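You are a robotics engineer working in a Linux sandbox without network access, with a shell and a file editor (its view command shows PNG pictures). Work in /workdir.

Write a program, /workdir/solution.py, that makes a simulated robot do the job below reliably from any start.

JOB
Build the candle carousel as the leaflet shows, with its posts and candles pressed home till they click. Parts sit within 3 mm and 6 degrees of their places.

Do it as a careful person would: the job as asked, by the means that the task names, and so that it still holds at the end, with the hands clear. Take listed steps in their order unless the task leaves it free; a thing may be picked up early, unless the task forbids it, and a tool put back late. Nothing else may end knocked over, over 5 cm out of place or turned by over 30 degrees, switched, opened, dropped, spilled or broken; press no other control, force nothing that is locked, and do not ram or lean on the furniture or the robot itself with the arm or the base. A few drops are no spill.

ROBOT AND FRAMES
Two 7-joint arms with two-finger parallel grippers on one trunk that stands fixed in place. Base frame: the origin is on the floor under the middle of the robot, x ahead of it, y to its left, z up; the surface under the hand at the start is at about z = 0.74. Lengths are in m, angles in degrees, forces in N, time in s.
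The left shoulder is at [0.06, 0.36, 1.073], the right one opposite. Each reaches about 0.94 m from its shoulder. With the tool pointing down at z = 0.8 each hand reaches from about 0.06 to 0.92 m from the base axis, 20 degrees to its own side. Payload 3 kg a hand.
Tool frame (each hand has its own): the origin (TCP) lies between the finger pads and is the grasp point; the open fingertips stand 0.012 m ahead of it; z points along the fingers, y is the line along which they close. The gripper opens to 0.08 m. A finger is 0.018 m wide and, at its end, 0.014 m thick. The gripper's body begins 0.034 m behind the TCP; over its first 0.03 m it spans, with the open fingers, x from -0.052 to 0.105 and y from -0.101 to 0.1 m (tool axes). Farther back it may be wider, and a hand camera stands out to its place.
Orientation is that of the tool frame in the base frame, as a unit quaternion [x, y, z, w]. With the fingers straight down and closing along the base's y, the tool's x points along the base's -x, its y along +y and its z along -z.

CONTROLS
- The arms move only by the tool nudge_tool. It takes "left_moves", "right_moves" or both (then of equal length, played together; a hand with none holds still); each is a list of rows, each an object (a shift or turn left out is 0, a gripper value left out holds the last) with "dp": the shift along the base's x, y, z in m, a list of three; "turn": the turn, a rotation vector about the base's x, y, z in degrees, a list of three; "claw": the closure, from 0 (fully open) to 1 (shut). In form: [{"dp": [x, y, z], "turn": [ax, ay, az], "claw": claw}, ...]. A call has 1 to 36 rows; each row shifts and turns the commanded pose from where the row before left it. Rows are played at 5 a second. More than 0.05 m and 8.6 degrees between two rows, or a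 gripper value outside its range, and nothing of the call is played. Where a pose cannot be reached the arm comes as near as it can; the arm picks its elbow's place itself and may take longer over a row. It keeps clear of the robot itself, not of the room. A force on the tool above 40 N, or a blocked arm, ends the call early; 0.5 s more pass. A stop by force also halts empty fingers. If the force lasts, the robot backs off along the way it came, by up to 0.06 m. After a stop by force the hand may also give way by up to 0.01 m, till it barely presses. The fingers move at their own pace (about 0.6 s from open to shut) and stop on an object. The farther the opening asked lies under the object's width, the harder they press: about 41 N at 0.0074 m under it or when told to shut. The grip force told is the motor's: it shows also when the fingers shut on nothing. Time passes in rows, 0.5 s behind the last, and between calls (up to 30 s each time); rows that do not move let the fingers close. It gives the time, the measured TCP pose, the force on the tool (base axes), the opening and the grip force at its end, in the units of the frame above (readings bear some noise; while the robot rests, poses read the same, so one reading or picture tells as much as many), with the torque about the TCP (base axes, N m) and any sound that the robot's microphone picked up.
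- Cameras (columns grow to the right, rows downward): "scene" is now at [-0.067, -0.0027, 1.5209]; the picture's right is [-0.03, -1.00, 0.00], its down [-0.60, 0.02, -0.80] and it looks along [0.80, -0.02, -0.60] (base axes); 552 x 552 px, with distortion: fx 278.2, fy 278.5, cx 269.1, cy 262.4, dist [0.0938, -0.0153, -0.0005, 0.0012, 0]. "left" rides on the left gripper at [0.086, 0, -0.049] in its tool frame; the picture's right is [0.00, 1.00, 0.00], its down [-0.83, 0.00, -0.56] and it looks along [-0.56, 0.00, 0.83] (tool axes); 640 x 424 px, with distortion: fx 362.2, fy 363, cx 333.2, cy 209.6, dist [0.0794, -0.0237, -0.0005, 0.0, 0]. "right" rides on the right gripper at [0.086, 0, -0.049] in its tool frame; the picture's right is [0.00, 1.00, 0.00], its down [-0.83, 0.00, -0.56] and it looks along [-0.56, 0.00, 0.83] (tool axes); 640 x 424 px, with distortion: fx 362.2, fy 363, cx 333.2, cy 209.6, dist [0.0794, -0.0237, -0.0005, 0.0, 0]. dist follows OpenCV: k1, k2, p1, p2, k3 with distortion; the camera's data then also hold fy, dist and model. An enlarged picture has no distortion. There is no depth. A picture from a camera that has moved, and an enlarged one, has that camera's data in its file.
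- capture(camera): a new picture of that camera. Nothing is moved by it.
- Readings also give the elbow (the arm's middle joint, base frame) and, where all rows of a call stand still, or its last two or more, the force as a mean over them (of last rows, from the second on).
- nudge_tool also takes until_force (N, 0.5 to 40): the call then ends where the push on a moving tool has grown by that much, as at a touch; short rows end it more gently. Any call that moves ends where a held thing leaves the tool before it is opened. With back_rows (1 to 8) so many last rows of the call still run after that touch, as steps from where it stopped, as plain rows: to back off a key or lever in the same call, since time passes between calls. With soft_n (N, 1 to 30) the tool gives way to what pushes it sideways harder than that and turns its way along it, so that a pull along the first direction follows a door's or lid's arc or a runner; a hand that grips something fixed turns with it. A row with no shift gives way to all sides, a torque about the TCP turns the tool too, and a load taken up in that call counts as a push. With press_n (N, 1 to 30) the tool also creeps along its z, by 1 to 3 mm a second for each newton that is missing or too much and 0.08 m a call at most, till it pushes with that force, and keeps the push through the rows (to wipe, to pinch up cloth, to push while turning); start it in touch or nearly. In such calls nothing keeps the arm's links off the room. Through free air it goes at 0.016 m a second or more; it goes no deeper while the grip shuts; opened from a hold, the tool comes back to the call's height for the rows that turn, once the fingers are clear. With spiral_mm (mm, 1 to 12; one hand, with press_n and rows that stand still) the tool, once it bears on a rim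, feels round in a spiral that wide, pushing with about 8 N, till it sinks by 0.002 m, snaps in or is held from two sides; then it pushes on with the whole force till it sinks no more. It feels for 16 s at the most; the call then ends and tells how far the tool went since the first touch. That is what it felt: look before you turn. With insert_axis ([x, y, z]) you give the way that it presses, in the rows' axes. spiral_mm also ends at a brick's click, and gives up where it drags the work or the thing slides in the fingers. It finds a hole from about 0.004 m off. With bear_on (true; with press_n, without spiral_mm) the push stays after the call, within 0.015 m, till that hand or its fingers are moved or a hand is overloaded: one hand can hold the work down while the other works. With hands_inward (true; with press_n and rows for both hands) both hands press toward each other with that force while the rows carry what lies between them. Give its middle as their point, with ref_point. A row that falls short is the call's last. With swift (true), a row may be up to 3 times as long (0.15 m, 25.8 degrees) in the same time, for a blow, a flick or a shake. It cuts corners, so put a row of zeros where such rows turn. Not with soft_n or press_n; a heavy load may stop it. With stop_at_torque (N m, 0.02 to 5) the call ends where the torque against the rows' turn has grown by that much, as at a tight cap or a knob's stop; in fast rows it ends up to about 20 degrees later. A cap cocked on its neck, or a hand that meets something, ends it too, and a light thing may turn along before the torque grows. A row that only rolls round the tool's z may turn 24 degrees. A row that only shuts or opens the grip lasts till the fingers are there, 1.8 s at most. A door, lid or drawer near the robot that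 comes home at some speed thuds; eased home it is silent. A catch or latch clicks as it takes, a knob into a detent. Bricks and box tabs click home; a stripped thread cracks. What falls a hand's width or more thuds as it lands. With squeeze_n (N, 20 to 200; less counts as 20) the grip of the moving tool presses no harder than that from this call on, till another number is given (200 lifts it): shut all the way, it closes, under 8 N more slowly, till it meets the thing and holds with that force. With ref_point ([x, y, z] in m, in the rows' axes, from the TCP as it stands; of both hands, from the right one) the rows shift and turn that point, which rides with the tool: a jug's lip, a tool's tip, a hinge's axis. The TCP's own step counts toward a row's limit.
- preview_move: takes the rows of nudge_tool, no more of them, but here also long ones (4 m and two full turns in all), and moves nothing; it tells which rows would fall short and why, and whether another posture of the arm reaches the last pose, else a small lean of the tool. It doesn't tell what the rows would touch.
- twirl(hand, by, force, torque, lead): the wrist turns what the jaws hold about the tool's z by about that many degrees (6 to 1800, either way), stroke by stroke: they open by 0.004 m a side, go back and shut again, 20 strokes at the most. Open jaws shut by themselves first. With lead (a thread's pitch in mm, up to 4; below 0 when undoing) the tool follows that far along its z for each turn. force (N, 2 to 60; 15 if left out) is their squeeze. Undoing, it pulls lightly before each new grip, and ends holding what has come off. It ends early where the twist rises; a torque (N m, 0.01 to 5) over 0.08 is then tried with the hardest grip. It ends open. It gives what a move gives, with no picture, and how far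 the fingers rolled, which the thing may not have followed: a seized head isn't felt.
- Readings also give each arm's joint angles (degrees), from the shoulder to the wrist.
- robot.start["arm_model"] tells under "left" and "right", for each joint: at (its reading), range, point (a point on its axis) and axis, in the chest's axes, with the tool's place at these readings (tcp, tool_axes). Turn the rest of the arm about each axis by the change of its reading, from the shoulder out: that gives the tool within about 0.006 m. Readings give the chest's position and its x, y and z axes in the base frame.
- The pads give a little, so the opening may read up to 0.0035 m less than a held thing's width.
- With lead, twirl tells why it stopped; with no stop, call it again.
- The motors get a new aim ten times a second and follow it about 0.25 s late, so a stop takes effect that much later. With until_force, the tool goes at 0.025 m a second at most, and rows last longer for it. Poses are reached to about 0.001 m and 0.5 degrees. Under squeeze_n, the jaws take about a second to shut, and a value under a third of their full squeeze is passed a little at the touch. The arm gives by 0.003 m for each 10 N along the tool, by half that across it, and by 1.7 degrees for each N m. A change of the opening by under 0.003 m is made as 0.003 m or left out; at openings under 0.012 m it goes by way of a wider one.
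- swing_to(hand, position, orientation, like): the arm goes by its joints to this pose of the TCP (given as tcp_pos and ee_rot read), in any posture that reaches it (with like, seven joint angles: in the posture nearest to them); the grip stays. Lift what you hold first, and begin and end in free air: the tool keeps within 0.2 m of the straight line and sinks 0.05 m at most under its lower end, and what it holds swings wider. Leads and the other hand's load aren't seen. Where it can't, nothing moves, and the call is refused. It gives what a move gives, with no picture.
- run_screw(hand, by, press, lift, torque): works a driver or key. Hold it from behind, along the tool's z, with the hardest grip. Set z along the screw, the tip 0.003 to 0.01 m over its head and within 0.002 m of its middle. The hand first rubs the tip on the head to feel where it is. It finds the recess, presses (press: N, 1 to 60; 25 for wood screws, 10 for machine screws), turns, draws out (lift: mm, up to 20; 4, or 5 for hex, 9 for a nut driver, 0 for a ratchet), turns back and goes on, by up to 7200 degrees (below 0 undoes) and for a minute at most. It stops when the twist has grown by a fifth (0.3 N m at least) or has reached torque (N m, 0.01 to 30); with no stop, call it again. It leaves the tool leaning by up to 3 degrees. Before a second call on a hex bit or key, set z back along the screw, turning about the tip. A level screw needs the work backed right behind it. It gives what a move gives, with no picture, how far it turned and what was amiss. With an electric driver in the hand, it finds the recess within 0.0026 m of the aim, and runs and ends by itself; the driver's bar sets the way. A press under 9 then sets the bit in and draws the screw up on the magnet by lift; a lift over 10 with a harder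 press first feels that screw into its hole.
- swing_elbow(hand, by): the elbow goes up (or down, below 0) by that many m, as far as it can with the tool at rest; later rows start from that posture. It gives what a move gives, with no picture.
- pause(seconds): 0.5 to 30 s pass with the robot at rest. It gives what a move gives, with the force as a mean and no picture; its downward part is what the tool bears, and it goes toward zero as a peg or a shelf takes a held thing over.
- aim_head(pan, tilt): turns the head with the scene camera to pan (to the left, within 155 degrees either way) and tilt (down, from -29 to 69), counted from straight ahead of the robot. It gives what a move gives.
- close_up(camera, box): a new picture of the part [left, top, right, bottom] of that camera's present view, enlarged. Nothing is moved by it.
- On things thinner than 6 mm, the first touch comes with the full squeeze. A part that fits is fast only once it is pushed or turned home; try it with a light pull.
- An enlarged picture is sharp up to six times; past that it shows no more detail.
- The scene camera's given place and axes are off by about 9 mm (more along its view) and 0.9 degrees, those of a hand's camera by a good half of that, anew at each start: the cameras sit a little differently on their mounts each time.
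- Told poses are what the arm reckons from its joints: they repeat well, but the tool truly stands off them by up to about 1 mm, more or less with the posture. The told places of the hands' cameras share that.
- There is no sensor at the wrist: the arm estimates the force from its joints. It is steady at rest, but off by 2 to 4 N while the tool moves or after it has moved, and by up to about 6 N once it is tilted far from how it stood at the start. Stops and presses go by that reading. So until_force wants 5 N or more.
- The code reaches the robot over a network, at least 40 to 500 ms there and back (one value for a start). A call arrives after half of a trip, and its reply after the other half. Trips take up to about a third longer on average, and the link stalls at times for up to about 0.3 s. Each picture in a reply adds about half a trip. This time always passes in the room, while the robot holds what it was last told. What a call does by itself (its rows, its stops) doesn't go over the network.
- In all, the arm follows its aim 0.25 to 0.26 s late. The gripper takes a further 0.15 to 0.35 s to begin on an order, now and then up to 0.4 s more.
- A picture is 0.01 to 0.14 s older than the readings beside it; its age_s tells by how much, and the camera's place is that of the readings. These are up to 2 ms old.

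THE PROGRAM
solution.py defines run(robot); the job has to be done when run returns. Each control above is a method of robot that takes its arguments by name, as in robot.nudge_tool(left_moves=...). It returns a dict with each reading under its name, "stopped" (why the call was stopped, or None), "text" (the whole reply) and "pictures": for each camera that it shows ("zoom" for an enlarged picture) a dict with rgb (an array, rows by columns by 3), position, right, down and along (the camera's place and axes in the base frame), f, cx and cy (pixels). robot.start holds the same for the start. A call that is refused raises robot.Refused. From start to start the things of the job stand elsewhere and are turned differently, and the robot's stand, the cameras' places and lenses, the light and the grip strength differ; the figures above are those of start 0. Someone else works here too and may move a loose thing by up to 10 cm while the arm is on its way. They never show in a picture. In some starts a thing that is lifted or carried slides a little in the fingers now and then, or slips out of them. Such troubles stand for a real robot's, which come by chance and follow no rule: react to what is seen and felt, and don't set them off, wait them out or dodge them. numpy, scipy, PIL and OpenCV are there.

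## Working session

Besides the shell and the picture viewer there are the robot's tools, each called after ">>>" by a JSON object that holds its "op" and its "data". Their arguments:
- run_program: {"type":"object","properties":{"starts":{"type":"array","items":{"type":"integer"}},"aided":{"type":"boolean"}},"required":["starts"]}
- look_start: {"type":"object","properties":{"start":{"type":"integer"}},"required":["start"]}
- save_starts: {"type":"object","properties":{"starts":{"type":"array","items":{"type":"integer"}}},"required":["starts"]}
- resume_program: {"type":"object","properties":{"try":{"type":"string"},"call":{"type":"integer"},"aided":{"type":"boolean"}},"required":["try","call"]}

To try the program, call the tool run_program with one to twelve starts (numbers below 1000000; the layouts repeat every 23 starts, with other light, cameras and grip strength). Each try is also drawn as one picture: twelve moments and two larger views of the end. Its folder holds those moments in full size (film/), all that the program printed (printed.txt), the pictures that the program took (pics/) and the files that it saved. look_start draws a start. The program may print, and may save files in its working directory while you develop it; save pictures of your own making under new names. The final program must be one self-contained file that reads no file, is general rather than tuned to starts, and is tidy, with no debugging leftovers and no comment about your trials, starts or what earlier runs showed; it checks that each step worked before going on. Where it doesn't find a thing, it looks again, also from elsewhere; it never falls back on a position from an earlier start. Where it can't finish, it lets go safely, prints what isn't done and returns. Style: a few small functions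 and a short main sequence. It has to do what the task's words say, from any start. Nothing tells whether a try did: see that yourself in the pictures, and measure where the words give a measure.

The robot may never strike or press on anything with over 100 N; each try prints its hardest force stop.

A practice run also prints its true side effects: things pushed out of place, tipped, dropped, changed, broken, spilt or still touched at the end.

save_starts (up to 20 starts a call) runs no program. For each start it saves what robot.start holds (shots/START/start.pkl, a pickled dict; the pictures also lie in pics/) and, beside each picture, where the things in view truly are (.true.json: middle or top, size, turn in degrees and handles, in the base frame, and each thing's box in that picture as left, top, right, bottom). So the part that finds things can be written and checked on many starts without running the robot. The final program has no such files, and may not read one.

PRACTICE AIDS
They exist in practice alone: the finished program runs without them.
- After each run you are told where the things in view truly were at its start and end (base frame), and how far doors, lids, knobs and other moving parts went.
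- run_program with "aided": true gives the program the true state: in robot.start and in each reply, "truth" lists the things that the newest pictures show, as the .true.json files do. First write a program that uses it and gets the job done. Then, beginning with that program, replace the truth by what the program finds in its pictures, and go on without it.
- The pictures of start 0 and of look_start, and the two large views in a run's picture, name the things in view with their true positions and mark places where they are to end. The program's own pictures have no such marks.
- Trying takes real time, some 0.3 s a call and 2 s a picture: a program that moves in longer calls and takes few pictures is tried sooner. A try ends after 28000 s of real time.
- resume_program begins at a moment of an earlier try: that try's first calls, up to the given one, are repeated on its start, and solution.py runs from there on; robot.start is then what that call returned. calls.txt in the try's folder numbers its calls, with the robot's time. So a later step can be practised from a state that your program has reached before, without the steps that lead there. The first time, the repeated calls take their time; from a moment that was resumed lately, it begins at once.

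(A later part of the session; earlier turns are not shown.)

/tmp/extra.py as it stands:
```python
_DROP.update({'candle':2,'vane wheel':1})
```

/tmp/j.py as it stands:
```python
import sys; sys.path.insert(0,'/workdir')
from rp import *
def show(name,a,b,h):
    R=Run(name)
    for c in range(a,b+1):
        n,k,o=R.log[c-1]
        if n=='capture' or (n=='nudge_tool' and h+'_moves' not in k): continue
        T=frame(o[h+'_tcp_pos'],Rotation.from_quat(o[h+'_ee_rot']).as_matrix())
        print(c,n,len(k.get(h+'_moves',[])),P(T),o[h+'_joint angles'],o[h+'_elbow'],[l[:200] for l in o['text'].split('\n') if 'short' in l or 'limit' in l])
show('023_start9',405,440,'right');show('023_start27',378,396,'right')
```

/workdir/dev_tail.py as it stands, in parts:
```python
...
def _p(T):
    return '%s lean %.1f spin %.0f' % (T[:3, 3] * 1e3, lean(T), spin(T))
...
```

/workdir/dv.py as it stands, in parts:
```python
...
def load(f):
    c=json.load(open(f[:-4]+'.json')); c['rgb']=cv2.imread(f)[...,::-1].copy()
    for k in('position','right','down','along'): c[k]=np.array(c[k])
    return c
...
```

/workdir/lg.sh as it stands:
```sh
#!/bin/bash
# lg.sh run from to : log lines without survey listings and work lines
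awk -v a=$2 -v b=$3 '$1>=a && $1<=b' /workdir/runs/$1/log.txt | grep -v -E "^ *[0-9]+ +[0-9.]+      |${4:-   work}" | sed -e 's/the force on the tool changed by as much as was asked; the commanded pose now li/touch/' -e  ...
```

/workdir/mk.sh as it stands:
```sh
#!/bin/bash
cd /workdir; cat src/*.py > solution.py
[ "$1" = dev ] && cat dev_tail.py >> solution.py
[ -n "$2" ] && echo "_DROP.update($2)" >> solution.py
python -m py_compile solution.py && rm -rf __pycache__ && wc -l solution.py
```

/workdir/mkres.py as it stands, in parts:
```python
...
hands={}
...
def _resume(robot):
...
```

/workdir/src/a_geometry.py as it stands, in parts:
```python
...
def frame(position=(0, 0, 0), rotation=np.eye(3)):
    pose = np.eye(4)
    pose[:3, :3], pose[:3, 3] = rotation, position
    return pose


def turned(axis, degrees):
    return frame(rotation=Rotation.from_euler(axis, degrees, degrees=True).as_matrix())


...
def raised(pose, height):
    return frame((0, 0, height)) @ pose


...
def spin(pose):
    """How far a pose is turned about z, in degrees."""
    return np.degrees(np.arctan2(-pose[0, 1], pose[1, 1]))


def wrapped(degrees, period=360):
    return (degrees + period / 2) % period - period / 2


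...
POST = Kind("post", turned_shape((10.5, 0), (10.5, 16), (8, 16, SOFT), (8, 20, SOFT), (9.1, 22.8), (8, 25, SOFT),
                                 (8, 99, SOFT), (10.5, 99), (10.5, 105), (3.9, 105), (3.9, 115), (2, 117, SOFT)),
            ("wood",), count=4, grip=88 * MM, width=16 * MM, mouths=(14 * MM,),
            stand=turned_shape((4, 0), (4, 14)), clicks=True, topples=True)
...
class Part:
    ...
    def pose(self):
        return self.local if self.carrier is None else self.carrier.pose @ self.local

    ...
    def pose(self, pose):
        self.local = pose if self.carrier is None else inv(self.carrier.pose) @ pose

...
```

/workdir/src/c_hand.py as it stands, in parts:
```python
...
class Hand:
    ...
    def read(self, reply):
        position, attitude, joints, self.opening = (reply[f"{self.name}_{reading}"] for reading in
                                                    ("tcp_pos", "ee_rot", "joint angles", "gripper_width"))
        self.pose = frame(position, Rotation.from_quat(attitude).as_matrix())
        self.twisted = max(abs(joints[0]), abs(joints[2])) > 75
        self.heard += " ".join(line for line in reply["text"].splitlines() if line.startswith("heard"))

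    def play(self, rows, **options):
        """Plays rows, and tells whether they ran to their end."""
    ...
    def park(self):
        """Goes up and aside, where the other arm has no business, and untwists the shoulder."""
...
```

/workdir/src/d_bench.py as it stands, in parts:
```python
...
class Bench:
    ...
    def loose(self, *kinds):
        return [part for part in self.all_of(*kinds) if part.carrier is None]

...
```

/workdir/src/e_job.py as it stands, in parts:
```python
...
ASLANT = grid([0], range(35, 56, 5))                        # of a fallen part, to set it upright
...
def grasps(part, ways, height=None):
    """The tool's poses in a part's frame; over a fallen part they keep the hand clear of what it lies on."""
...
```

```bash
cd /workdir && sed -i 's/^show(.*$//' /tmp/j.py && cat >> /tmp/j.py <<'EOF'
if __name__=='__main__': show(sys.argv[1],int(sys.argv[2]),int(sys.argv[3]),sys.argv[4])
EOF
python /tmp/j.py 024_start24 355 372 left | cut -c1-330; echo;  python /tmp/j.py 024_start24 394 408 left | cut -c1-330; echo; python /tmp/j.py 024_start24 474 487 left | cut -c1-330; echo;  python /tmp/j.py 024_start24 604 638 left | cut -c1-330
```

```text
355 nudge_tool 1 [ 300.3  660.2 1100.3] lean 179.6 spin -0 [-6.6, -39.3, -38.5, 142.9, -24.3, 71.6, -30.2] [-0.0951, 0.3938, 1.358] []
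358 swing_to 0 [ 300.3  660.5 1100.2] lean 179.6 spin -0 [-6.6, -39.3, -38.6, 142.9, -24.3, 71.5, -30.2] [-0.0951, 0.3938, 1.358] []
360 nudge_tool 21 [778.9 139.9 932.4] lean 176.4 spin -59 [25.4, 48.3, -12.2, 66.4, 7.0, 68.6, -45.2] [0.3289, 0.2521, 1.2228] []
361 nudge_tool 4 [778.6 139.4 813.9] lean 176.8 spin -60 [24.2, 57.5, -10.1, 67.8, 7.6, 57.7, -45.4] [0.349, 0.2461, 1.1742] []
362 nudge_tool 2 [778.5 139.4 813.9] lean 176.8 spin -60 [24.2, 57.5, -10.1, 67.8, 7.6, 57.7, -45.4] [0.349, 0.2461, 1.1742] []
364 nudge_tool 1 [777.4 140.2 805.1] lean 176.9 spin -59 [24.1, 58.0, -10.0, 68.2, 7.7, 56.8, -45.0] [0.35, 0.246, 1.1711] []
365 nudge_tool 2 [778.6 139.3 758. ] lean 176.8 spin -59 [23.6, 63.8, -9.3, 64.9, 7.6, 54.1, -44.4] [0.358, 0.2438, 1.14] []
366 nudge_tool 1 [779.1 139.3 757.9] lean 176.7 spin -59 [23.6, 64.0, -9.4, 64.5, 7.5, 54.4, -44.3] [0.358, 0.2441, 1.139] []
367 nudge_tool 5 [777.6 139.5 911.7] lean 176.5 spin -59 [25.1, 49.3, -11.5, 67.6, 7.1, 66.5, -44.8] [0.332, 0.251, 1.2181] []
368 nudge_tool 1 [778.5 139.7 914.1] lean 176.8 spin -59 [25.2, 49.0, -11.6, 68.0, 7.0, 66.0, -44.8] [0.3309, 0.2509, 1.2199] []
369 nudge_tool 9 [617.  368.6 915. ] lean 180.0 spin -60 [16.8, 14.7, -17.8, 125.3, 6.7, 40.8, -65.4] [0.2172, 0.3391, 1.359] []
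370 nudge_tool 5 [615.3 368.5 760.9] lean 179.5 spin -60 [12.0, 34.3, -11.3, 123.7, 16.2, 23.0, -72.1] [0.303, 0.3248, 1.288] []
371 nudge_tool 1 [614.4 369.7 761. ] lean 179.6 spin -60 [11.9, 34.2, -11.3, 123.8, 16.2, 22.9, -72.3] [0.303, 0.325, 1.289] []
372 nudge_tool 2 [614.3 369.7 821.1] lean 179.5 spin -60 [14.1, 25.8, -14.2, 126.1, 12.5, 28.9, -69.5] [0.2681, 0.3289, 1.323] []

394 nudge_tool 1 [ 299.8  660.4 1100.2] lean 179.7 spin 0 [-6.6, -39.6, -38.6, 143.1, -24.7, 71.3, -29.6] [-0.097, 0.3942, 1.357] []
397 swing_to 0 [ 299.8  660.2 1100.3] lean 179.8 spin 0 [-6.6, -39.6, -38.6, 143.1, -24.7, 71.3, -29.6] [-0.097, 0.3941, 1.3578] []
399 nudge_tool 33 [592.3 403.9 821.9] lean 130.1 spin 121 [-63.1, 63.7, 47.6, 99.0, -164.9, -32.8, -107.8] [0.254, 0.607, 1.163] []
400 nudge_tool 1 [592.3 404.2 822.1] lean 130.2 spin 121 [-63.2, 63.7, 47.7, 99.1, -164.8, -32.7, -107.8] [0.2529, 0.607, 1.163] ['left hand out of reach, approached as far as the arm can: row 1 (row 1: joint 5, 6 at its end (1 is at the shoulder); short by 0.006 m and 1.0 degrees)']
401 nudge_tool 1 [593.3 404.2 823.3] lean 129.8 spin 121 [-63.5, 63.8, 48.0, 99.2, -164.8, -32.4, -108.2] [0.2521, 0.608, 1.1631] []
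402 nudge_tool 1 [593.2 404.1 823.1] lean 129.8 spin 121 [-63.5, 63.8, 48.0, 99.2, -164.8, -32.4, -108.2] [0.2521, 0.608, 1.1631] ['left hand out of reach, approached as far as the arm can: row 1 (row 1: joint 5, 6 at its end (1 is at the shoulder); short by 0.004 m and 2.0 degrees)']
403 nudge_tool 2 [593.3 404.1 823.1] lean 129.8 spin 121 [-63.5, 63.8, 48.0, 99.2, -164.8, -32.4, -108.2] [0.2521, 0.608, 1.1631] []
405 nudge_tool 1 [593.2 403.  816.7] lean 129.8 spin 121 [-63.3, 64.6, 47.7, 99.0, -164.9, -32.1, -108.7] [0.2539, 0.609, 1.1581] ['left hand out of reach, approached as far as the arm can: row 1 (row 1: joint 5, 6 at its end (1 is at the shoulder); short by 0.006 m and 1.0 degrees)']
406 nudge_tool 1 [594.3 403.4 815.4] lean 130.2 spin 121 [-62.6, 64.6, 47.2, 98.4, -164.8, -32.5, -108.2] [0.2559, 0.6071, 1.1578] ['left hand out of reach, approached as far as the arm can: row 1 (row 1: joint 5, 6 at its end (1 is at the shoulder); short by 0.004 m and 1.0 degrees)']
407 nudge_tool 1 [593.4 403.1 814.6] lean 130.2 spin 121 [-62.4, 64.7, 47.0, 98.1, -164.9, -32.9, -108.6] [0.257, 0.6069, 1.1571] []
408 nudge_tool 7 [592.6 401.5 846.9] lean 130.0 spin 121 [-64.0, 60.3, 48.8, 101.2, -162.9, -32.9, -107.6] [0.2481, 0.604, 1.182] ['left hand out of reach, approached as far as the arm can: row 2 (row 2: joint 5, 6 at its end (1 is at the shoulder); short by 0.034 m and 1.0 degrees)']

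474 nudge_tool 1 [ 300.   659.9 1099.9] lean 179.7 spin 0 [-7.9, -39.0, -37.3, 143.3, -24.1, 70.9, -30.1] [-0.094, 0.389, 1.36] []
477 swing_to 0 [ 300.   659.9 1099.8] lean 179.7 spin 0 [-7.9, -39.0, -37.3, 143.3, -24.1, 70.9, -30.1] [-0.0939, 0.389, 1.3598] []
479 nudge_tool 33 [592.6 404.3 822.4] lean 130.1 spin 121 [-63.4, 63.8, 47.8, 99.2, -164.9, -32.5, -107.9] [0.2529, 0.6081, 1.1631] []
480 nudge_tool 1 [592.6 404.4 822.2] lean 130.1 spin 121 [-63.4, 63.7, 47.9, 99.3, -164.8, -32.3, -107.9] [0.252, 0.6082, 1.1628] ['left hand out of reach, approached as far as the arm can: row 1 (row 1: joint 5, 6 at its end (1 is at the shoulder); short by 0.005 m and 1.0 degrees)']
481 nudge_tool 2 [592.6 404.5 822.2] lean 130.1 spin 121 [-63.4, 63.7, 47.9, 99.3, -164.8, -32.3, -107.9] [0.252, 0.6082, 1.1628] []
483 nudge_tool 1 [593.7 403.3 817.6] lean 130.1 spin 121 [-63.1, 64.3, 47.6, 98.9, -164.9, -32.1, -108.2] [0.2539, 0.608, 1.1598] ['left hand out of reach, approached as far as the arm can: row 1 (row 1: joint 5, 6 at its end (1 is at the shoulder); short by 0.005 m and 1.0 degrees)']
484 nudge_tool 1 [593.5 403.4 815.3] lean 130.1 spin 121 [-62.7, 64.7, 47.2, 98.4, -164.9, -32.6, -108.6] [0.256, 0.607, 1.1571] ['left hand out of reach, approached as far as the arm can: row 1 (row 1: joint 5, 6 at its end (1 is at the shoulder); short by 0.004 m and 1.0 degrees)']
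485 nudge_tool 1 [593.6 403.6 812.4] lean 130.1 spin 121 [-62.6, 65.0, 47.0, 98.2, -164.9, -32.5, -108.9] [0.256, 0.6082, 1.1551] []
486 nudge_tool 2 [594.6 404.3 788.5] lean 130.4 spin 121 [-61.2, 67.9, 45.2, 95.9, -164.8, -32.4, -110.4] [0.263, 0.607, 1.1379] ['left hand out of reach, approached as far as the arm can: row 2 (row 2: joint 5, 6 at its end (1 is at the shoulder); short by 0.025 m and 1.0 degrees)']
487 nudge_tool 8 [592.9 402.9 830.7] lean 130.0 spin 121 [-63.0, 62.0, 47.2, 100.0, -162.5, -32.7, -109.0] [0.2521, 0.6049, 1.1719] ['left hand out of reach, approached as far as the arm can: row 2 (row 2: joint 5, 6 at its end (1 is at the shoulder); short by 0.022 m and 1.0 degrees)']

604 nudge_tool 1 [594.8 403.9 812.2] lean 129.9 spin 121 [-62.4, 65.3, 47.0, 97.7, -164.8, -32.9, -108.7] [0.257, 0.607, 1.1541] []
605 nudge_tool 2 [595.2 405.7 762.6] lean 129.9 spin 120 [-60.2, 71.7, 43.8, 93.0, -164.8, -32.5, -113.0] [0.2681, 0.608, 1.1159] []
606 nudge_tool 1 [595.2 405.6 762.7] lean 130.4 spin 120 [-60.1, 71.3, 43.7, 93.3, -164.9, -32.2, -113.0] [0.268, 0.608, 1.118] []
607 nudge_tool 7 [595.2 405.6 762.7] lean 130.4 spin 120 [-60.1, 71.3, 43.7, 93.3, -164.8, -32.2, -113.0] [0.268, 0.608, 1.118] ['left hand out of reach, approached as far as the arm can: row 1 (row 1: joint 5, 6 at its end (1 is at the shoulder); short by 0.034 m and 1.0 degrees)']
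608 nudge_tool 7 [593.5 403.6 819.2] lean 130.4 spin 121 [-62.0, 63.1, 45.8, 99.0, -161.8, -32.7, -110.6] [0.2569, 0.6041, 1.165] ['left hand out of reach, approached as far as the arm can: row 2 (row 2: joint 5, 6 at its end (1 is at the shoulder); short by 0.012 m and 1.0 degrees)']
609 nudge_tool 6 [593.2 401.9 848.4] lean 130.6 spin 121 [-64.1, 60.2, 49.4, 101.1, -164.4, -32.8, -106.4] [0.2478, 0.6031, 1.184] ['left hand out of reach, approached as far as the arm can: row 2 (row 2: joint 5, 6 at its end (1 is at the shoulder); short by 0.031 m and 1.0 degrees)']
610 nudge_tool 7 [592.5 400.7 870.1] lean 130.4 spin 121 [-65.2, 57.2, 50.7, 102.9, -163.0, -32.9, -105.7] [0.2412, 0.6001, 1.2] ['left hand out of reach, approached as far as the arm can: row 1 (row 1: joint 5, 6 at its end (1 is at the shoulder); short by 0.012 m and 1.0 degrees)']
611 nudge_tool 33 [445.9 531.  984.5] lean 155.0 spin -120 [-114.7, -25.0, 88.5, 128.7, -163.1, -32.9, 25.5] [0.19, 0.2752, 1.36] ['left hand out of reach, approached as far as the arm can: row 17 (row 17: joint 5, 6 at its end (1 is at the shoulder); short by 0.008 m and 4.0 degrees)']
612 nudge_tool 17 [443.4 532.4 985.7] lean 154.7 spin -119 [-113.8, -25.1, 87.2, 129.2, -162.9, -32.7, 25.9] [0.188, 0.274, 1.3611] ['left hand out of reach, approached as far as the arm can: row 1 (row 1: joint 5, 6 at its end (1 is at the shoulder); short by 0.011 m and 6.0 degrees)']
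613 nudge_tool 17 [441.  533.6 985.1] lean 155.1 spin -117 [-113.9, -25.2, 86.9, 129.4, -162.3, -32.9, 26.4] [0.188, 0.274, 1.3611] ['left hand out of reach, approached as far as the arm can: row 1 (row 1: joint 5, 6 at its end (1 is at the shoulder); short by 0.011 m and 6.0 degrees)']
614 nudge_tool 17 [439.1 534.1 986. ] lean 154.9 spin -116 [-113.1, -25.4, 85.8, 129.8, -162.0, -32.7, 27.0] [0.1871, 0.2731, 1.361] ['left hand out of reach, approached as far as the arm can: row 1 (row 1: joint 5, 6 at its end (1 is at the shoulder); short by 0.011 m and 6.0 degrees)']
615 nudge_tool 3 [438.7 534.4 986.4] lean 154.9 spin -116 [-113.0, -25.3, 85.6, 129.9, -162.1, -32.8, 26.9] [0.186, 0.273, 1.3612] ['left hand out of reach, approached as far as the arm can: row 1 (row 1: joint 5, 6 at its end (1 is at the shoulder); short by 0.03 m and 0.0 degrees)']
616 nudge_tool 16 [435.8 535.9 987.6] lean 155.1 spin -115 [-112.4, -24.3, 85.2, 130.0, -163.9, -32.8, 30.0] [0.1828, 0.2769, 1.3639] ['left hand out of reach, approached as far as the arm can: row 1 (row 1: joint 5, 6 at its end (1 is at the shoulder); short by 0.011 m and 6.0 degrees)']
617 nudge_tool 16 [433.6 536.8 987.5] lean 155.0 spin -114 [-112.5, -24.8, 85.1, 130.1, -163.5, -33.0, 30.4] [0.184, 0.2749, 1.3631] ['left hand out of reach, approached as far as the arm can: row 1 (row 1: joint 5, 6 at its end (1 is at the shoulder); short by 0.011 m and 6.0 degrees)']
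618 nudge_tool 16 [430.8 538.3 987.3] lean 154.8 spin -113 [-111.4, -24.8, 83.6, 130.9, -163.1, -32.5, 31.0] [0.1821, 0.2741, 1.364] ['left hand out of reach, approached as far as the arm can: row 1 (row 1: joint 5, 6 at its end (1 is at the shoulder); short by 0.011 m and 6.0 degrees)']
619 nudge_tool 16 [428.6 540.1 987.9] lean 155.1 spin -111 [-111.8, -25.1, 83.5, 130.9, -162.7, -33.0, 31.4] [0.183, 0.274, 1.363] ['left hand out of reach, approached as far as the arm can: row 1 (row 1: joint 5, 6 at its end (1 is at the shoulder); short by 0.011 m and 6.0 degrees)']
620 nudge_tool 3 [428.7 539.8 988.7] lean 155.1 spin -112 [-111.6, -25.1, 83.3, 130.8, -162.7, -33.1, 31.4] [0.1821, 0.2741, 1.3628] ['left hand out of reach, approached as far as the arm can: row 1 (row 1: joint 5, 6 at its end (1 is at the shoulder); short by 0.03 m and 0.0 degrees)']
621 nudge_tool 16 [426.5 540.7 988.9] lean 154.9 spin -111 [-111.0, -25.3, 82.4, 131.3, -162.4, -32.9, 31.9] [0.181, 0.273, 1.3629] ['left hand out of reach, approached as far as the arm can: row 1 (row 1: joint 5, 6 at its end (1 is at the shoulder); short by 0.011 m and 6.0 degrees)']
622 nudge_tool 16 [424.8 542.1 988.9] lean 154.7 spin -109 [-110.7, -25.6, 81.7, 131.7, -162.0, -32.7, 32.4] [0.1807, 0.271, 1.363] ['left hand out of reach, approached as far as the arm can: row 1 (row 1: joint 5, 6 at its end (1 is at the shoulder); short by 0.012 m and 6.0 degrees)']
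623 nudge_tool 15 [423.3 542.9 988.7] lean 154.9 spin -109 [-110.8, -24.7, 82.2, 131.5, -163.7, -32.8, 34.8] [0.1799, 0.275, 1.3651] ['left hand out of reach, approached as far as the arm can: row 1 (row 1: joint 5, 6 at its end (1 is at the shoulder); short by 0.012 m and 7.0 degrees)']
624 nudge_tool 15 [422.  544.6 988.6] lean 155.0 spin -108 [-111.2, -25.1, 82.2, 131.5, -163.4, -33.0, 35.0] [0.1811, 0.2739, 1.3639] ['left hand out of reach, approached as far as the arm can: row 1 (row 1: joint 5, 6 at its end (1 is at the shoulder); short by 0.012 m and 7.0 degrees)']
625 nudge_tool 3 [421.2 544.8 991.3] lean 154.8 spin -108 [-110.1, -24.8, 81.0, 131.7, -163.5, -32.8, 35.0] [0.1779, 0.2742, 1.3651] ['left hand out of reach, approached as far as the arm can: row 1 (row 1: joint 5, 6 at its end (1 is at the shoulder); short by 0.028 m and 0.0 degrees)']
626 nudge_tool 15 [420.7 545.7 990.8] lean 154.9 spin -107 [-110.3, -25.0, 81.0, 131.8, -163.3, -32.9, 35.2] [0.179, 0.274, 1.365] ['left hand out of reach, approached as far as the arm can: row 1 (row 1: joint 5, 6 at its end (1 is at the shoulder); short by 0.012 m and 7.0 degrees)']
627 nudge_tool 15 [418.9 547.5 990.9] lean 154.6 spin -106 [-110.1, -25.2, 80.4, 132.1, -162.9, -32.7, 35.6] [0.1779, 0.2729, 1.365] ['left hand out of reach, approached as far as the arm can: row 1 (row 1: joint 5, 6 at its end (1 is at the shoulder); short by 0.012 m and 7.0 degrees)']
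628 nudge_tool 15 [417.2 547.9 990.7] lean 154.7 spin -106 [-110.0, -25.4, 80.1, 132.2, -162.8, -32.7, 35.8] [0.1779, 0.2729, 1.365] ['left hand out of reach, approached as far as the arm can: row 1 (row 1: joint 5, 6 at its end (1 is at the shoulder); short by 0.012 m and 6.0 degrees)']
629 nudge_tool 15 [416.3 548.9 990.6] lean 154.4 spin -105 [-109.9, -25.7, 79.7, 132.5, -162.3, -32.6, 36.3] [0.1779, 0.2709, 1.364] ['left hand out of reach, approached as far as the arm can: row 1 (row 1: joint 5, 6 at its end (1 is at the shoulder); short by 0.012 m and 6.0 degrees)']
630 nudge_tool 3 [415.5 549.8 992.8] lean 154.4 spin -105 [-109.5, -25.6, 79.1, 132.5, -162.4, -32.8, 36.1] [0.1769, 0.271, 1.365] ['left hand out of reach, approached as far as the arm can: row 1 (row 1: joint 5, 6 at its end (1 is at the shoulder); short by 0.027 m and 0.0 degrees)']
631 nudge_tool 15 [414.5 550.6 992.7] lean 154.5 spin -104 [-109.7, -25.8, 79.1, 132.5, -162.3, -32.9, 36.3] [0.178, 0.271, 1.364] ['left hand out of reach, approached as far as the arm can: row 1 (row 1: joint 5, 6 at its end (1 is at the shoulder); short by 0.011 m and 6.0 degrees)']
632 nudge_tool 15 [413.4 551.8 992.5] lean 154.3 spin -103 [-109.5, -26.1, 78.6, 132.7, -161.9, -32.7, 36.8] [0.178, 0.27, 1.364] ['left hand out of reach, approached as far as the arm can: row 1 (row 1: joint 5, 6 at its end (1 is at the shoulder); short by 0.011 m and 6.0 degrees)']
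633 nudge_tool 15 [412.  552.9 992.4] lean 154.4 spin -103 [-109.5, -25.1, 79.2, 132.6, -164.3, -32.6, 40.0] [0.176, 0.2741, 1.366] ['left hand out of reach, approached as far as the arm can: row 1 (row 1: joint 5, 6 at its end (1 is at the shoulder); short by 0.011 m and 6.0 degrees)']
634 nudge_tool 15 [410.3 553.9 992.4] lean 154.5 spin -102 [-109.4, -25.1, 78.8, 132.7, -164.0, -32.7, 40.2] [0.176, 0.2741, 1.366] ['left hand out of reach, approached as far as the arm can: row 1 (row 1: joint 5, 6 at its end (1 is at the shoulder); short by 0.011 m and 6.0 degrees)']
637 swing_to 0 [410.3 553.7 992.4] lean 154.5 spin -102 [-109.4, -25.1, 78.8, 132.7, -163.9, -32.7, 40.2] [0.176, 0.2741, 1.366] []
```

```bash
cd /workdir && grep -l preview runs/*/calls.txt | head; sed -n '396,401p' runs/024_start24/calls.txt | cut -c1-200; cat t_ik.py | head -70; python - <<'EOF'
import pickle
st=pickle.load(open('/workdir/shots/0/start.pkl','rb'))
import pprint; pprint.pprint(st['arm_model']['left'],width=160)
EOF
```

```text
runs/007_start0/calls.txt
runs/015_start0/calls.txt
396 676.0 s nudge_tool
397 676.9 s swing_to
398 677.7 s nudge_tool
399 685.9 s nudge_tool
400 686.6 s nudge_tool
401 687.5 s nudge_tool
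from rp import *
def wrist(side, pose):
    shoulder=np.array([.06,.36*side,1.073])
    z, flange = pose[:3, 2], apply(pose, (0, 0, -0.207))
    out = np.zeros(3)
    for _ in range(6):
        arm = flange - 0.088 * out - shoulder
        hinge, length = unit(np.cross((0, 0, 1), arm)), norm(arm)
        bend = np.arccos(min((length ** 2 + 0.0476) / (0.786 * length), 1)) + 0.212
        ahead = (np.cos(bend) * arm + np.sin(bend) * np.cross(hinge, arm)) / length
        out = unit(ahead - (ahead @ z) * z)
    j6=np.degrees(np.arccos(ahead@z)); j5=np.degrees(np.arccos(np.clip(unit(np.cross(ahead,z))@hinge,-1,1)))
    j7=np.degrees(np.arctan2(out@pose[:3,1],-out@pose[:3,0]))
    return length,j5,j6,j7
if __name__=='__main__':
  for name in ('016_start3','018_start6'):
    R=Run(name);last=None
    for c,v in R.views.items():
        o=R.log[c-2][2];h=v['hand'];s=1 if h=='left' else -1
        if h+'_joint angles' not in o: continue
        if lean(v['tool'])<162 and (last is None or apart(last,v['tool'])>.08): print(c,h,P(v['tool']),np.array(o[h+'_joint angles']).round(),np.round(wrist(s,v['tool']),2));last=v['tool']
{'at': [4.52, -23.53, 5.89, 143.55, 2.75, 59.83, 8.53],
 'axis': [[0.0, 0.0, -1.0],
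          [0.0787, 0.9969, 0.0],
          [0.3979, -0.0314, -0.9169],
          [0.1721, 0.9842, 0.0409],
          [-0.8554, 0.1287, 0.5017],
          [0.1484, 0.9889, -0.0006],
          [-0.001, 0.0008, 1.0]],
 'point': [[0.06, 0.36, 0.0],
           [0.06, 0.36, 0.0],
           [-0.0657, 0.3699, 0.2897],
           [0.0086, 0.3556, 0.3225],
           [0.3774, 0.2961, 0.2011],
           [0.3774, 0.2961, 0.2011],
           [0.4645, 0.283, 0.0942]],
 'range': [[-164.0, 164.0], [-99.0, 99.0], [-164.0, 164.0], [6.0, 174.0], [-164.0, 164.0], [-33.0, 179.0], [-209.0, 119.0]],
 'slides': [False, False, False, False, False, False, False],
 'tcp': [0.4646, 0.2829, -0.0058],
 'tool_axes': [[-1.0, 0.0001, -0.001], [0.0002, 1.0, -0.0008], [0.001, -0.0008, -1.0]]}
```

```bash
cd /workdir && cat runs/015_start0/printed.txt | head -40 | cut -c1-500; grep -c preview runs/015_start0/calls.txt; cat runs/007_start0/printed.txt | head -20 | cut -c1-400
```

```text
353
hi [0.57109097 0.0279546  0.8       ] 3.4 [0.5714, 0.029, 0.8995] [0.0, 1.0, -0.001, -0.001] [-0.4, -1.3, -0.4] 0.04 0.1 None
lo 4.6 [0.5712, 0.0276, 0.8005] [0.0, 1.0, 0.0, -0.001] [-1.6, -0.8, 0.5] 0.04 0.1 None
pause 5.7 [0.5706, 0.0276, 0.8002] [0.0, 1.0, 0.0, 0.0] [-1.1, -0.8, 0.5] 0.04 0.0 None
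pause 6.8 [0.5706, 0.0276, 0.8002] [0.0, 1.0, 0.0, 0.0] [-1.1, -0.8, 0.7] 0.04 0.1 None
zero 7.5 [0.5706, 0.0276, 0.8002] [0.0, 1.0, 0.0, 0.0] [-1.1, -0.9, 0.5] 0.04 0.0 None
+.3 8.3 [0.5717, 0.0275, 0.8005] [0.0, 1.0, 0.0, 0.0] [-1.0, -0.7, 0.8] 0.04 0.1 None
+.3 9.1 [0.5712, 0.0276, 0.8006] [0.0, 1.0, 0.0, 0.0] [-1.2, -0.6, 0.8] 0.04 0.0 None
+.3 9.9 [0.5724, 0.0277, 0.8007] [0.0, 1.0, 0.0, 0.0] [-1.1, -0.6, 0.6] 0.04 0.1 None
-.3 10.7 [0.5712, 0.0275, 0.8006] [0.0, 1.0, 0.0, 0.0] [-1.2, -0.7, 0.5] 0.04 0.0 None
-.3 11.5 [0.5712, 0.0275, 0.8007] [0.0, 1.0, 0.0, 0.0] [-1.2, -0.8, 0.5] 0.04 0.1 None
-.3 12.3 [0.5712, 0.0276, 0.8006] [0.0, 1.0, 0.0, 0.0] [-1.2, -0.7, 0.4] 0.04 0.1 None
touch 14.8 [0.571, 0.0278, 0.7723] [0.0, 1.0, 0.0, 0.0] [-0.9, 0.6, 1.6] 0.04 0.0 stopped in row 8 (right hand): the force on the tool changed by as much as was asked; the commanded pose now lies on the row's line, as far along as the tool got
['chest axes: [[1.0, 0.0, 0.0], [0.0, 1.0, 0.0], [0.0, 0.0, 1.0]]', 'head pan, tilt: [-1.6, 37.1]', "stopped in row 8 (right hand): the force on the tool changed by as much as was asked; the commanded pose now lies on the row's line, as far along as the tool got"] ["right joints allow a turn about the tool's z of", 'stopped in row 8 (right hand)']
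zero 15.8 [0.571, 0.0278, 0.7721] [0.0, 1.0, 0.0, 0.0] [-1.0, 0.6, 1.5] 0.04 0.0 None
up2 16.6 [0.5708, 0.0279, 0.7736] [0.0, 1.0, 0.0, 0.0] [-1.0, 0.6, 1.2] 0.04 0.1 None
close 17.8 [0.5709, 0.0277, 0.774] [-0.001, 1.0, 0.0, 0.0] [-1.0, 0.0, 1.1] 0.031 41.1 None
drag 19.0 [0.541, 0.0278, 0.774] [0.0, 1.0, 0.001, 0.001] [-1.4, 0.9, 0.8] 0.0 32.0 stopped in row 4 (right hand): the held thing left the tool; the commanded pose is now the measured one
turn 21.1 [0.5612, -0.0278, 0.7733] [-0.342, 0.94, 0.0, 0.001] [-0.9, 0.1, 0.4] 0.0 31.8 None
open 22.3 [0.5611, -0.0276, 0.7737] [-0.341, 0.94, 0.0, 0.001] [-0.8, -0.1, 1.0] 0.04 0.0 None
up 23.7 [0.5614, -0.0282, 0.9337] [-0.341, 0.94, 0.0, 0.002] [-1.0, -0.2, 0.0] 0.04 0.0 None
```

```bash
cd /workdir && cat > /tmp/x1.py <<'EOF'

def rows_of(poses):
    return [{"dp": (b - a)[:3, 3].tolist(), "turn": Rotation.from_matrix(b[:3, :3] @ a[:3, :3].T).as_rotvec(degrees=True).tolist()} for a, b in zip(poses, poses[1:])]
def path2(start,end,extra):
    yaws=[spin(start),spin(start)+wrapped(spin(end)-spin(start))+extra]
    tilts = [(turned("z", -yaw) @ pose)[:3, :3] for yaw, pose in zip(yaws, (start, end))]
    swing = Rotation.from_matrix(tilts[1] @ tilts[0].T).as_rotvec()
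    return lambda n:[frame(start[:3, 3] + share * (end - start)[:3, 3]) @ turned("z", yaws[0] + share * (yaws[1] - yaws[0])) @ frame(rotation=Rotation.from_rotvec(share * swing).as_matrix() @ tilts[0]) for share in np.linspace(0,1,n)]
def _run(robot):
    bench,steps=_resume(robot)
    h=bench.hands[0]
    post=bench.loose(POST)[0]
    g=[g for y,p,g in grasps(post,ASLANT) if p==50][0]
    T=post.pose@g
    print(_p(h.pose),_p(T))
    for extra in (0,-360):
        for n in (9,33):
            poses=path2(h.pose,raised(T,.06),extra)(n)+[T,raised(T,.2)]
            t=_tm.time();r=robot.preview_move(left_moves=rows_of(poses));print(extra,n,'%.1fs'%(_tm.time()-t),{k:v for k,v in r.items() if k not in('truth',)})
    poses=path2(h.pose,raised(T,.06),0)(30)
    h.play(rows_of(poses));print(_p(h.pose),_LOG[-1][2]['left_joint angles'],_LOG[-1][2]['left_elbow'])
EOF
python mkres.py 024_start24 393 /tmp/x1.py
```

```text
1372 solution.py
```

>>> {"op": "resume_program", "data": {"try": "024_start24", "call": 398, "aided": true}}

```text
start 24: the program ran to its end; ended at 685 s after 6 calls; force stops 0; side effects: none; picture: runs/025_start24/film.png
truly, at the start (base frame, m): carousel base middle [0.77, 0.015, 0.758], turned -90.0 degrees; carousel turntable middle [0.733, 0.202, 0.761], turned -7.0 degrees; wooden snowman middle [0.705, 0.286, 0.773], turned -149.0 degrees; wooden fir middle [0.811, 0.331, 0.773], turned -89.0 degrees; wooden fir middle [0.825, 0.388, 0.773], turned 71.0 degrees; top cross middle [0.721, 0.384, 0.758], turned 93.0 degrees; brass spindle middle [0.628, 0.192, 0.821], turned -90.0 degrees; vane wheel middle [0.783, -0.233, 0.769], turned -61.0 degrees; turned post middle [0.865, 0.38, 0.804], turned -90.0 degrees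; turned post middle [0.865, 0.32, 0.804], turned -90.0 degrees; turned post middle [0.865, 0.26, 0.804], turned -90.0 degrees; turned post middle [0.865, 0.2, 0.804], turned -90.0 degrees; slim candle middle [0.615, -0.17, 0.781], turned -90.0 degrees; slim candle middle [0.615, -0.23, 0.781], turned -90.0 degrees; slim candle middle [0.615, -0.29, 0.781], turned -90.0 degrees; slim candle middle [0.615, -0.35, 0.781], turned -90.0 degrees
truly, at the end (base frame, m): carousel base middle [0.66, 0.013, 0.758], turned -90.0 degrees; carousel turntable middle [0.661, 0.013, 0.779], turned -74.0 degrees; wooden snowman middle [0.668, 0.043, 0.797], turned -141.0 degrees; wooden fir middle [0.683, -0.008, 0.797], turned -117.0 degrees; wooden fir middle [0.631, 0.004, 0.797], turned -34.0 degrees; top cross middle [0.72, 0.381, 0.758], turned 92.0 degrees; brass spindle middle [0.623, 0.193, 0.821], turned -91.0 degrees; vane wheel middle [0.783, -0.233, 0.769], turned -61.0 degrees; turned post middle [0.614, -0.034, 0.819], turned -163.0 degrees; turned post middle [0.707, -0.033, 0.819], turned -163.0 degrees; turned post middle [0.613, 0.06, 0.819], turned -178.0 degrees; turned post middle [0.61, 0.38, 0.757], turned -150.0 degrees; slim candle middle [0.615, -0.17, 0.781], turned -90.0 degrees; slim candle middle [0.615, -0.23, 0.781], turned -90.0 degrees; slim candle middle [0.615, -0.29, 0.781], turned -90.0 degrees; slim candle middle [0.615, -0.35, 0.781], turned -90.0 degrees
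[ 299.8  660.4 1100. ] lean 179.7 spin 0 [592.4 405.9 762.6] lean 139.9 spin 120
0 9 0.1s {'stopped': None, 'text': 'every row is in reach', 'every row is in reach': '', 'pictures': {}}
0 33 0.1s {'stopped': None, 'text': 'every row is in reach', 'every row is in reach': '', 'pictures': {}}
-360 9 0.4s {'stopped': None, 'text': 'left hand would fall short: row 10 (row 10: joint 5, 6 at its end (1 is at the shoulder); short by 0.138 m and 1.0 degrees; another posture of the arm reaches the last pose)', 'left hand would fall short': 'row 10 (row 10: joint 5, 6 at its end (1 is at the shoulder); short by 0.138 m and 1.0 degrees; another posture of the arm reaches the last pose)', 'pictures': {}}
-360 33 0.5s {'stopped': None, 'text': 'left hand would fall short: row 34 (row 34: joint 5, 6 at its end (1 is at the shoulder); short by 0.136 m and 0.0 degrees; another posture of the arm reaches the last pose)', 'left hand would fall short': 'row 34 (row 34: joint 5, 6 at its end (1 is at the shoulder); short by 0.136 m and 0.0 degrees; another posture of the arm reaches the last pose)', 'pictures': {}}
[592.3 405.2 821.8] lean 139.8 spin 120 [2.1, 24.6, -14.0, 129.4, 80.0, 43.8, 40.8] [0.2648, 0.3721, 1.3271]
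```

```bash
cd /workdir && ./lg.sh 024_start25 560 644 "aligned True" | head -40; cat > /tmp/x2.py <<'EOF'

def _run(robot):
    bench,steps=_resume(robot)
    h=bench.hands[0]
    h.posture=[4.5,-23.5,5.9,143.6,2.8,59.8,8.5]
    def st(): print('   now',_p(h.pose),_LOG[-1][2]['left_joint angles'])
    st()
    for pos,like in (((.3,.66,1.1),True),((.3,.66,1.25),True),((.45,.55,1.1),True),((.45,.55,1.25),True),((.3,.66,1.1),False),((.45,.55,1.1),False)):
        try:
            h.read(robot.swing_to(hand='left',position=list(pos),orientation=[0,1,0,0],**({'like':h.posture} if like else {})));print('ok',pos,like);st();break
        except robot.Refused as e: print(pos,like,e)
    h.park();st()
EOF
python mkres.py 024_start24 603 /tmp/x2.py
```

```text
 561 988.7 -> row 1 (right hand): the force on the tool changed by as much as was asked; the commanded pose now l [] [0.6142, -0.1228, 0.8203] [0.0, -0.5, 1.7] 0.0138
 561 988.7 inserted True [ 0. 0.4 -0.5] lean 0.1 spin -0
 564 991.4 -> ['heard: snap'] [0.6144, -0.1226, 0.8193] [-4.3, -1.0, 18.1] 0.0138
 565 993.1 pressed True
 569 998.1 work [612.8 -37.3 740.8] lean 0.1 spin 1 0.86 vs truth [-0.2 -0.2 1.3]
 569 998.1 rest candle moved [-0.1 0.5 0.1] lean 0.0 0.56 vs truth [0.5 0.2 4. ]
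 569 998.1 DONE candle
 569 998.1 CHOOSE 0s right vane wheel [ 736.2 -283.2 746.6] lean 0.6 spin 13 | tool [ 736.4 -282.8 783.6] lean 179.4 spin 58 | seat [ 0 0 168]
 575 1010.7 rest vane wheel moved [ 0.5 0.1 -0.2] lean 0.2 0.92 vs truth [0.7 0. 0.5]
 578 1016.2 fetched [ 736.7 -283.1 746.5] lean 0.2 spin 13 vs truth [0.7 0. 0.5] w 23.0 local [-0.1 0.3 37.6] lean 179.9 spin 46
 582 1021.6 work [613.1 -37.3 741.1] lean 0.1 spin 1 0.00 vs truth [ 0.2 -0.3 1.6]
 582 1021.6 held [-0.3 -0.5 38. ] lean 179.6 spin 49 0.80 w 23.0 vs truth [0.5 0.6 0.4] 0.6s
 585 1025.0 work [612.9 -37.3 741. ] lean 0.1 spin 1 0.00 vs truth [-0.1 -0.4 1.5]
 585 1025.0 held [-0.3 -0.4 38.1] lean 179.7 spin 49 0.81 w 23.0 vs truth [ 0.5 -0.2 0.5] 0.6s
 587 1028.5 inserted True [ 0.3 0. -0.3] lean 0.4 spin 0
 591 1032.1 TROUBLE in locate_work the base is not where it was
 591 1032.1 TROUBLE in confirm the base is not where it was
 615 1076.1 work [611.9 -37.5 740.6] lean 0.2 spin 1 0.80 vs truth [-1. -0.5 1.1]
 615 1076.1 survey 4 views 2s
 615 1076.1 base at [611.9 -37.5 740.6] lean 0.2 spin 1
 615 1076.1 CHOOSE 0s right vane wheel [612.2 -38.4 908.5] lean 0.4 spin -2 | tool [612.4 -38.6 945.5] lean 179.6 spin 88 | seat [ 0 0 168]
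 620 1085.1 rest vane wheel moved [ 1. -0.2 0.2] lean 0.3 0.89 vs truth [0.3 0.2 0.7]
 623 1090.4 fetched [613.3 -38.7 908.7] lean 0.3 spin -2 vs truth [0.3 0.2 0.7] w 23.0 local [ 0.2 -0.1 37.4] lean 179.9 spin 90
 627 1093.8 work [613.1 -37.3 740.8] lean 0.1 spin 1 0.78 vs truth [ 0.2 -0.3 1.3]
 627 1093.8 held [-0.1 -0.4 37.2] lean 179.6 spin 90 0.78 w 23.0 vs truth [0.4 0.3 0.7] 0.6s
 630 1097.1 work [613.1 -37.2 740.8] lean 0.1 spin 1 0.00 vs truth [ 0.2 -0.3 1.3]
 630 1097.1 held [-0.2 -0.3 37.2] lean 179.7 spin 90 0.83 w 23.0 vs truth [ 0.1 -0.3 0.6] 0.6s
 632 1100.7 inserted True [ 0.5 -0.2 -0. ] lean 0.1 spin 0
 636 1104.4 work [613. -37.5 740.8] lean 0.2 spin 1 0.00 vs truth [ 0.1 -0.5 1.3]
 636 1104.4 rest vane wheel moved [-0.8 -1.2 -0.1] lean 0.3 0.90 vs truth [0.6 0.1 0.8]
 636 1104.4 DONE vane wheel
 644 1118.7 END cpu 219
1372 solution.py
```

>>> {"op": "resume_program", "data": {"try": "024_start24", "call": 614, "aided": true}}

```text
start 24: the program crashed; ended at 1044 s after 13 calls; force stops 0; side effects: carousel post3 is still touched; picture: runs/026_start24/film.png
truly, at the start (base frame, m): carousel base middle [0.77, 0.015, 0.758], turned -90.0 degrees; carousel turntable middle [0.733, 0.202, 0.761], turned -7.0 degrees; wooden snowman middle [0.705, 0.286, 0.773], turned -149.0 degrees; wooden fir middle [0.811, 0.331, 0.773], turned -89.0 degrees; wooden fir middle [0.825, 0.388, 0.773], turned 71.0 degrees; top cross middle [0.721, 0.384, 0.758], turned 93.0 degrees; brass spindle middle [0.628, 0.192, 0.821], turned -90.0 degrees; vane wheel middle [0.783, -0.233, 0.769], turned -61.0 degrees; turned post middle [0.865, 0.38, 0.804], turned -90.0 degrees; turned post middle [0.865, 0.32, 0.804], turned -90.0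 degrees; turned post middle [0.865, 0.26, 0.804], turned -90.0 degrees; turned post middle [0.865, 0.2, 0.804], turned -90.0 degrees; slim candle middle [0.615, -0.17, 0.781], turned -90.0 degrees; slim candle middle [0.615, -0.23, 0.781], turned -90.0 degrees; slim candle middle [0.615, -0.29, 0.781], turned -90.0 degrees; slim candle middle [0.615, -0.35, 0.781], turned -90.0 degrees
truly, at the end (base frame, m): carousel base middle [0.66, 0.013, 0.758], turned -90.0 degrees; carousel turntable middle [0.661, 0.013, 0.779], turned -74.0 degrees; wooden snowman middle [0.668, 0.043, 0.797], turned -141.0 degrees; wooden fir middle [0.683, -0.008, 0.797], turned -117.0 degrees; wooden fir middle [0.631, 0.004, 0.797], turned -34.0 degrees; top cross middle [0.72, 0.381, 0.758], turned 92.0 degrees; brass spindle middle [0.623, 0.193, 0.821], turned -91.0 degrees; vane wheel middle [0.783, -0.233, 0.769], turned -61.0 degrees; turned post middle [0.614, -0.034, 0.819], turned -163.0 degrees; turned post middle [0.707, -0.033, 0.819], turned -163.0 degrees; turned post middle [0.613, 0.06, 0.819], turned -178.0 degrees; turned post middle [0.439, 0.561, 0.969], turned 2.0 degrees; slim candle middle [0.615, -0.17, 0.781], turned -90.0 degrees; slim candle middle [0.615, -0.23, 0.781], turned -90.0 degrees; slim candle middle [0.615, -0.29, 0.781], turned -90.0 degrees; slim candle middle [0.615, -0.35, 0.781], turned -90.0 degrees
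   now [439.1 533.8 985.9] lean 155.1 spin -116 [-113.4, -25.5, 86.2, 129.6, -162.2, -33.1, 27.3]
(0.3, 0.66, 1.1) True it found no way there; nothing moved
(0.3, 0.66, 1.25) True it found no way there; nothing moved
(0.45, 0.55, 1.1) True it found no way there; nothing moved
(0.45, 0.55, 1.25) True it found no way there; nothing moved
(0.3, 0.66, 1.1) False it found no way there; nothing moved
(0.45, 0.55, 1.1) False it found no way there; nothing moved
Traceback (most recent call last):
  File "solution.py", line 1367, in run
    try: _run(_R)
         ~~~~^^^^
  File "solution.py", line 1413, in _run
    h.park();st()
    ~~~~~~^^
  File "solution.py", line 694, in park
    self.go(self.rest)
    ~~~~~~~^^^^^^^^^^^
  File "solution.py", line 685, in go
    raise OutOfReach(f"the {self.name} hand does not reach its aim")
<run_path>.OutOfReach: the left hand does not reach its aim
```

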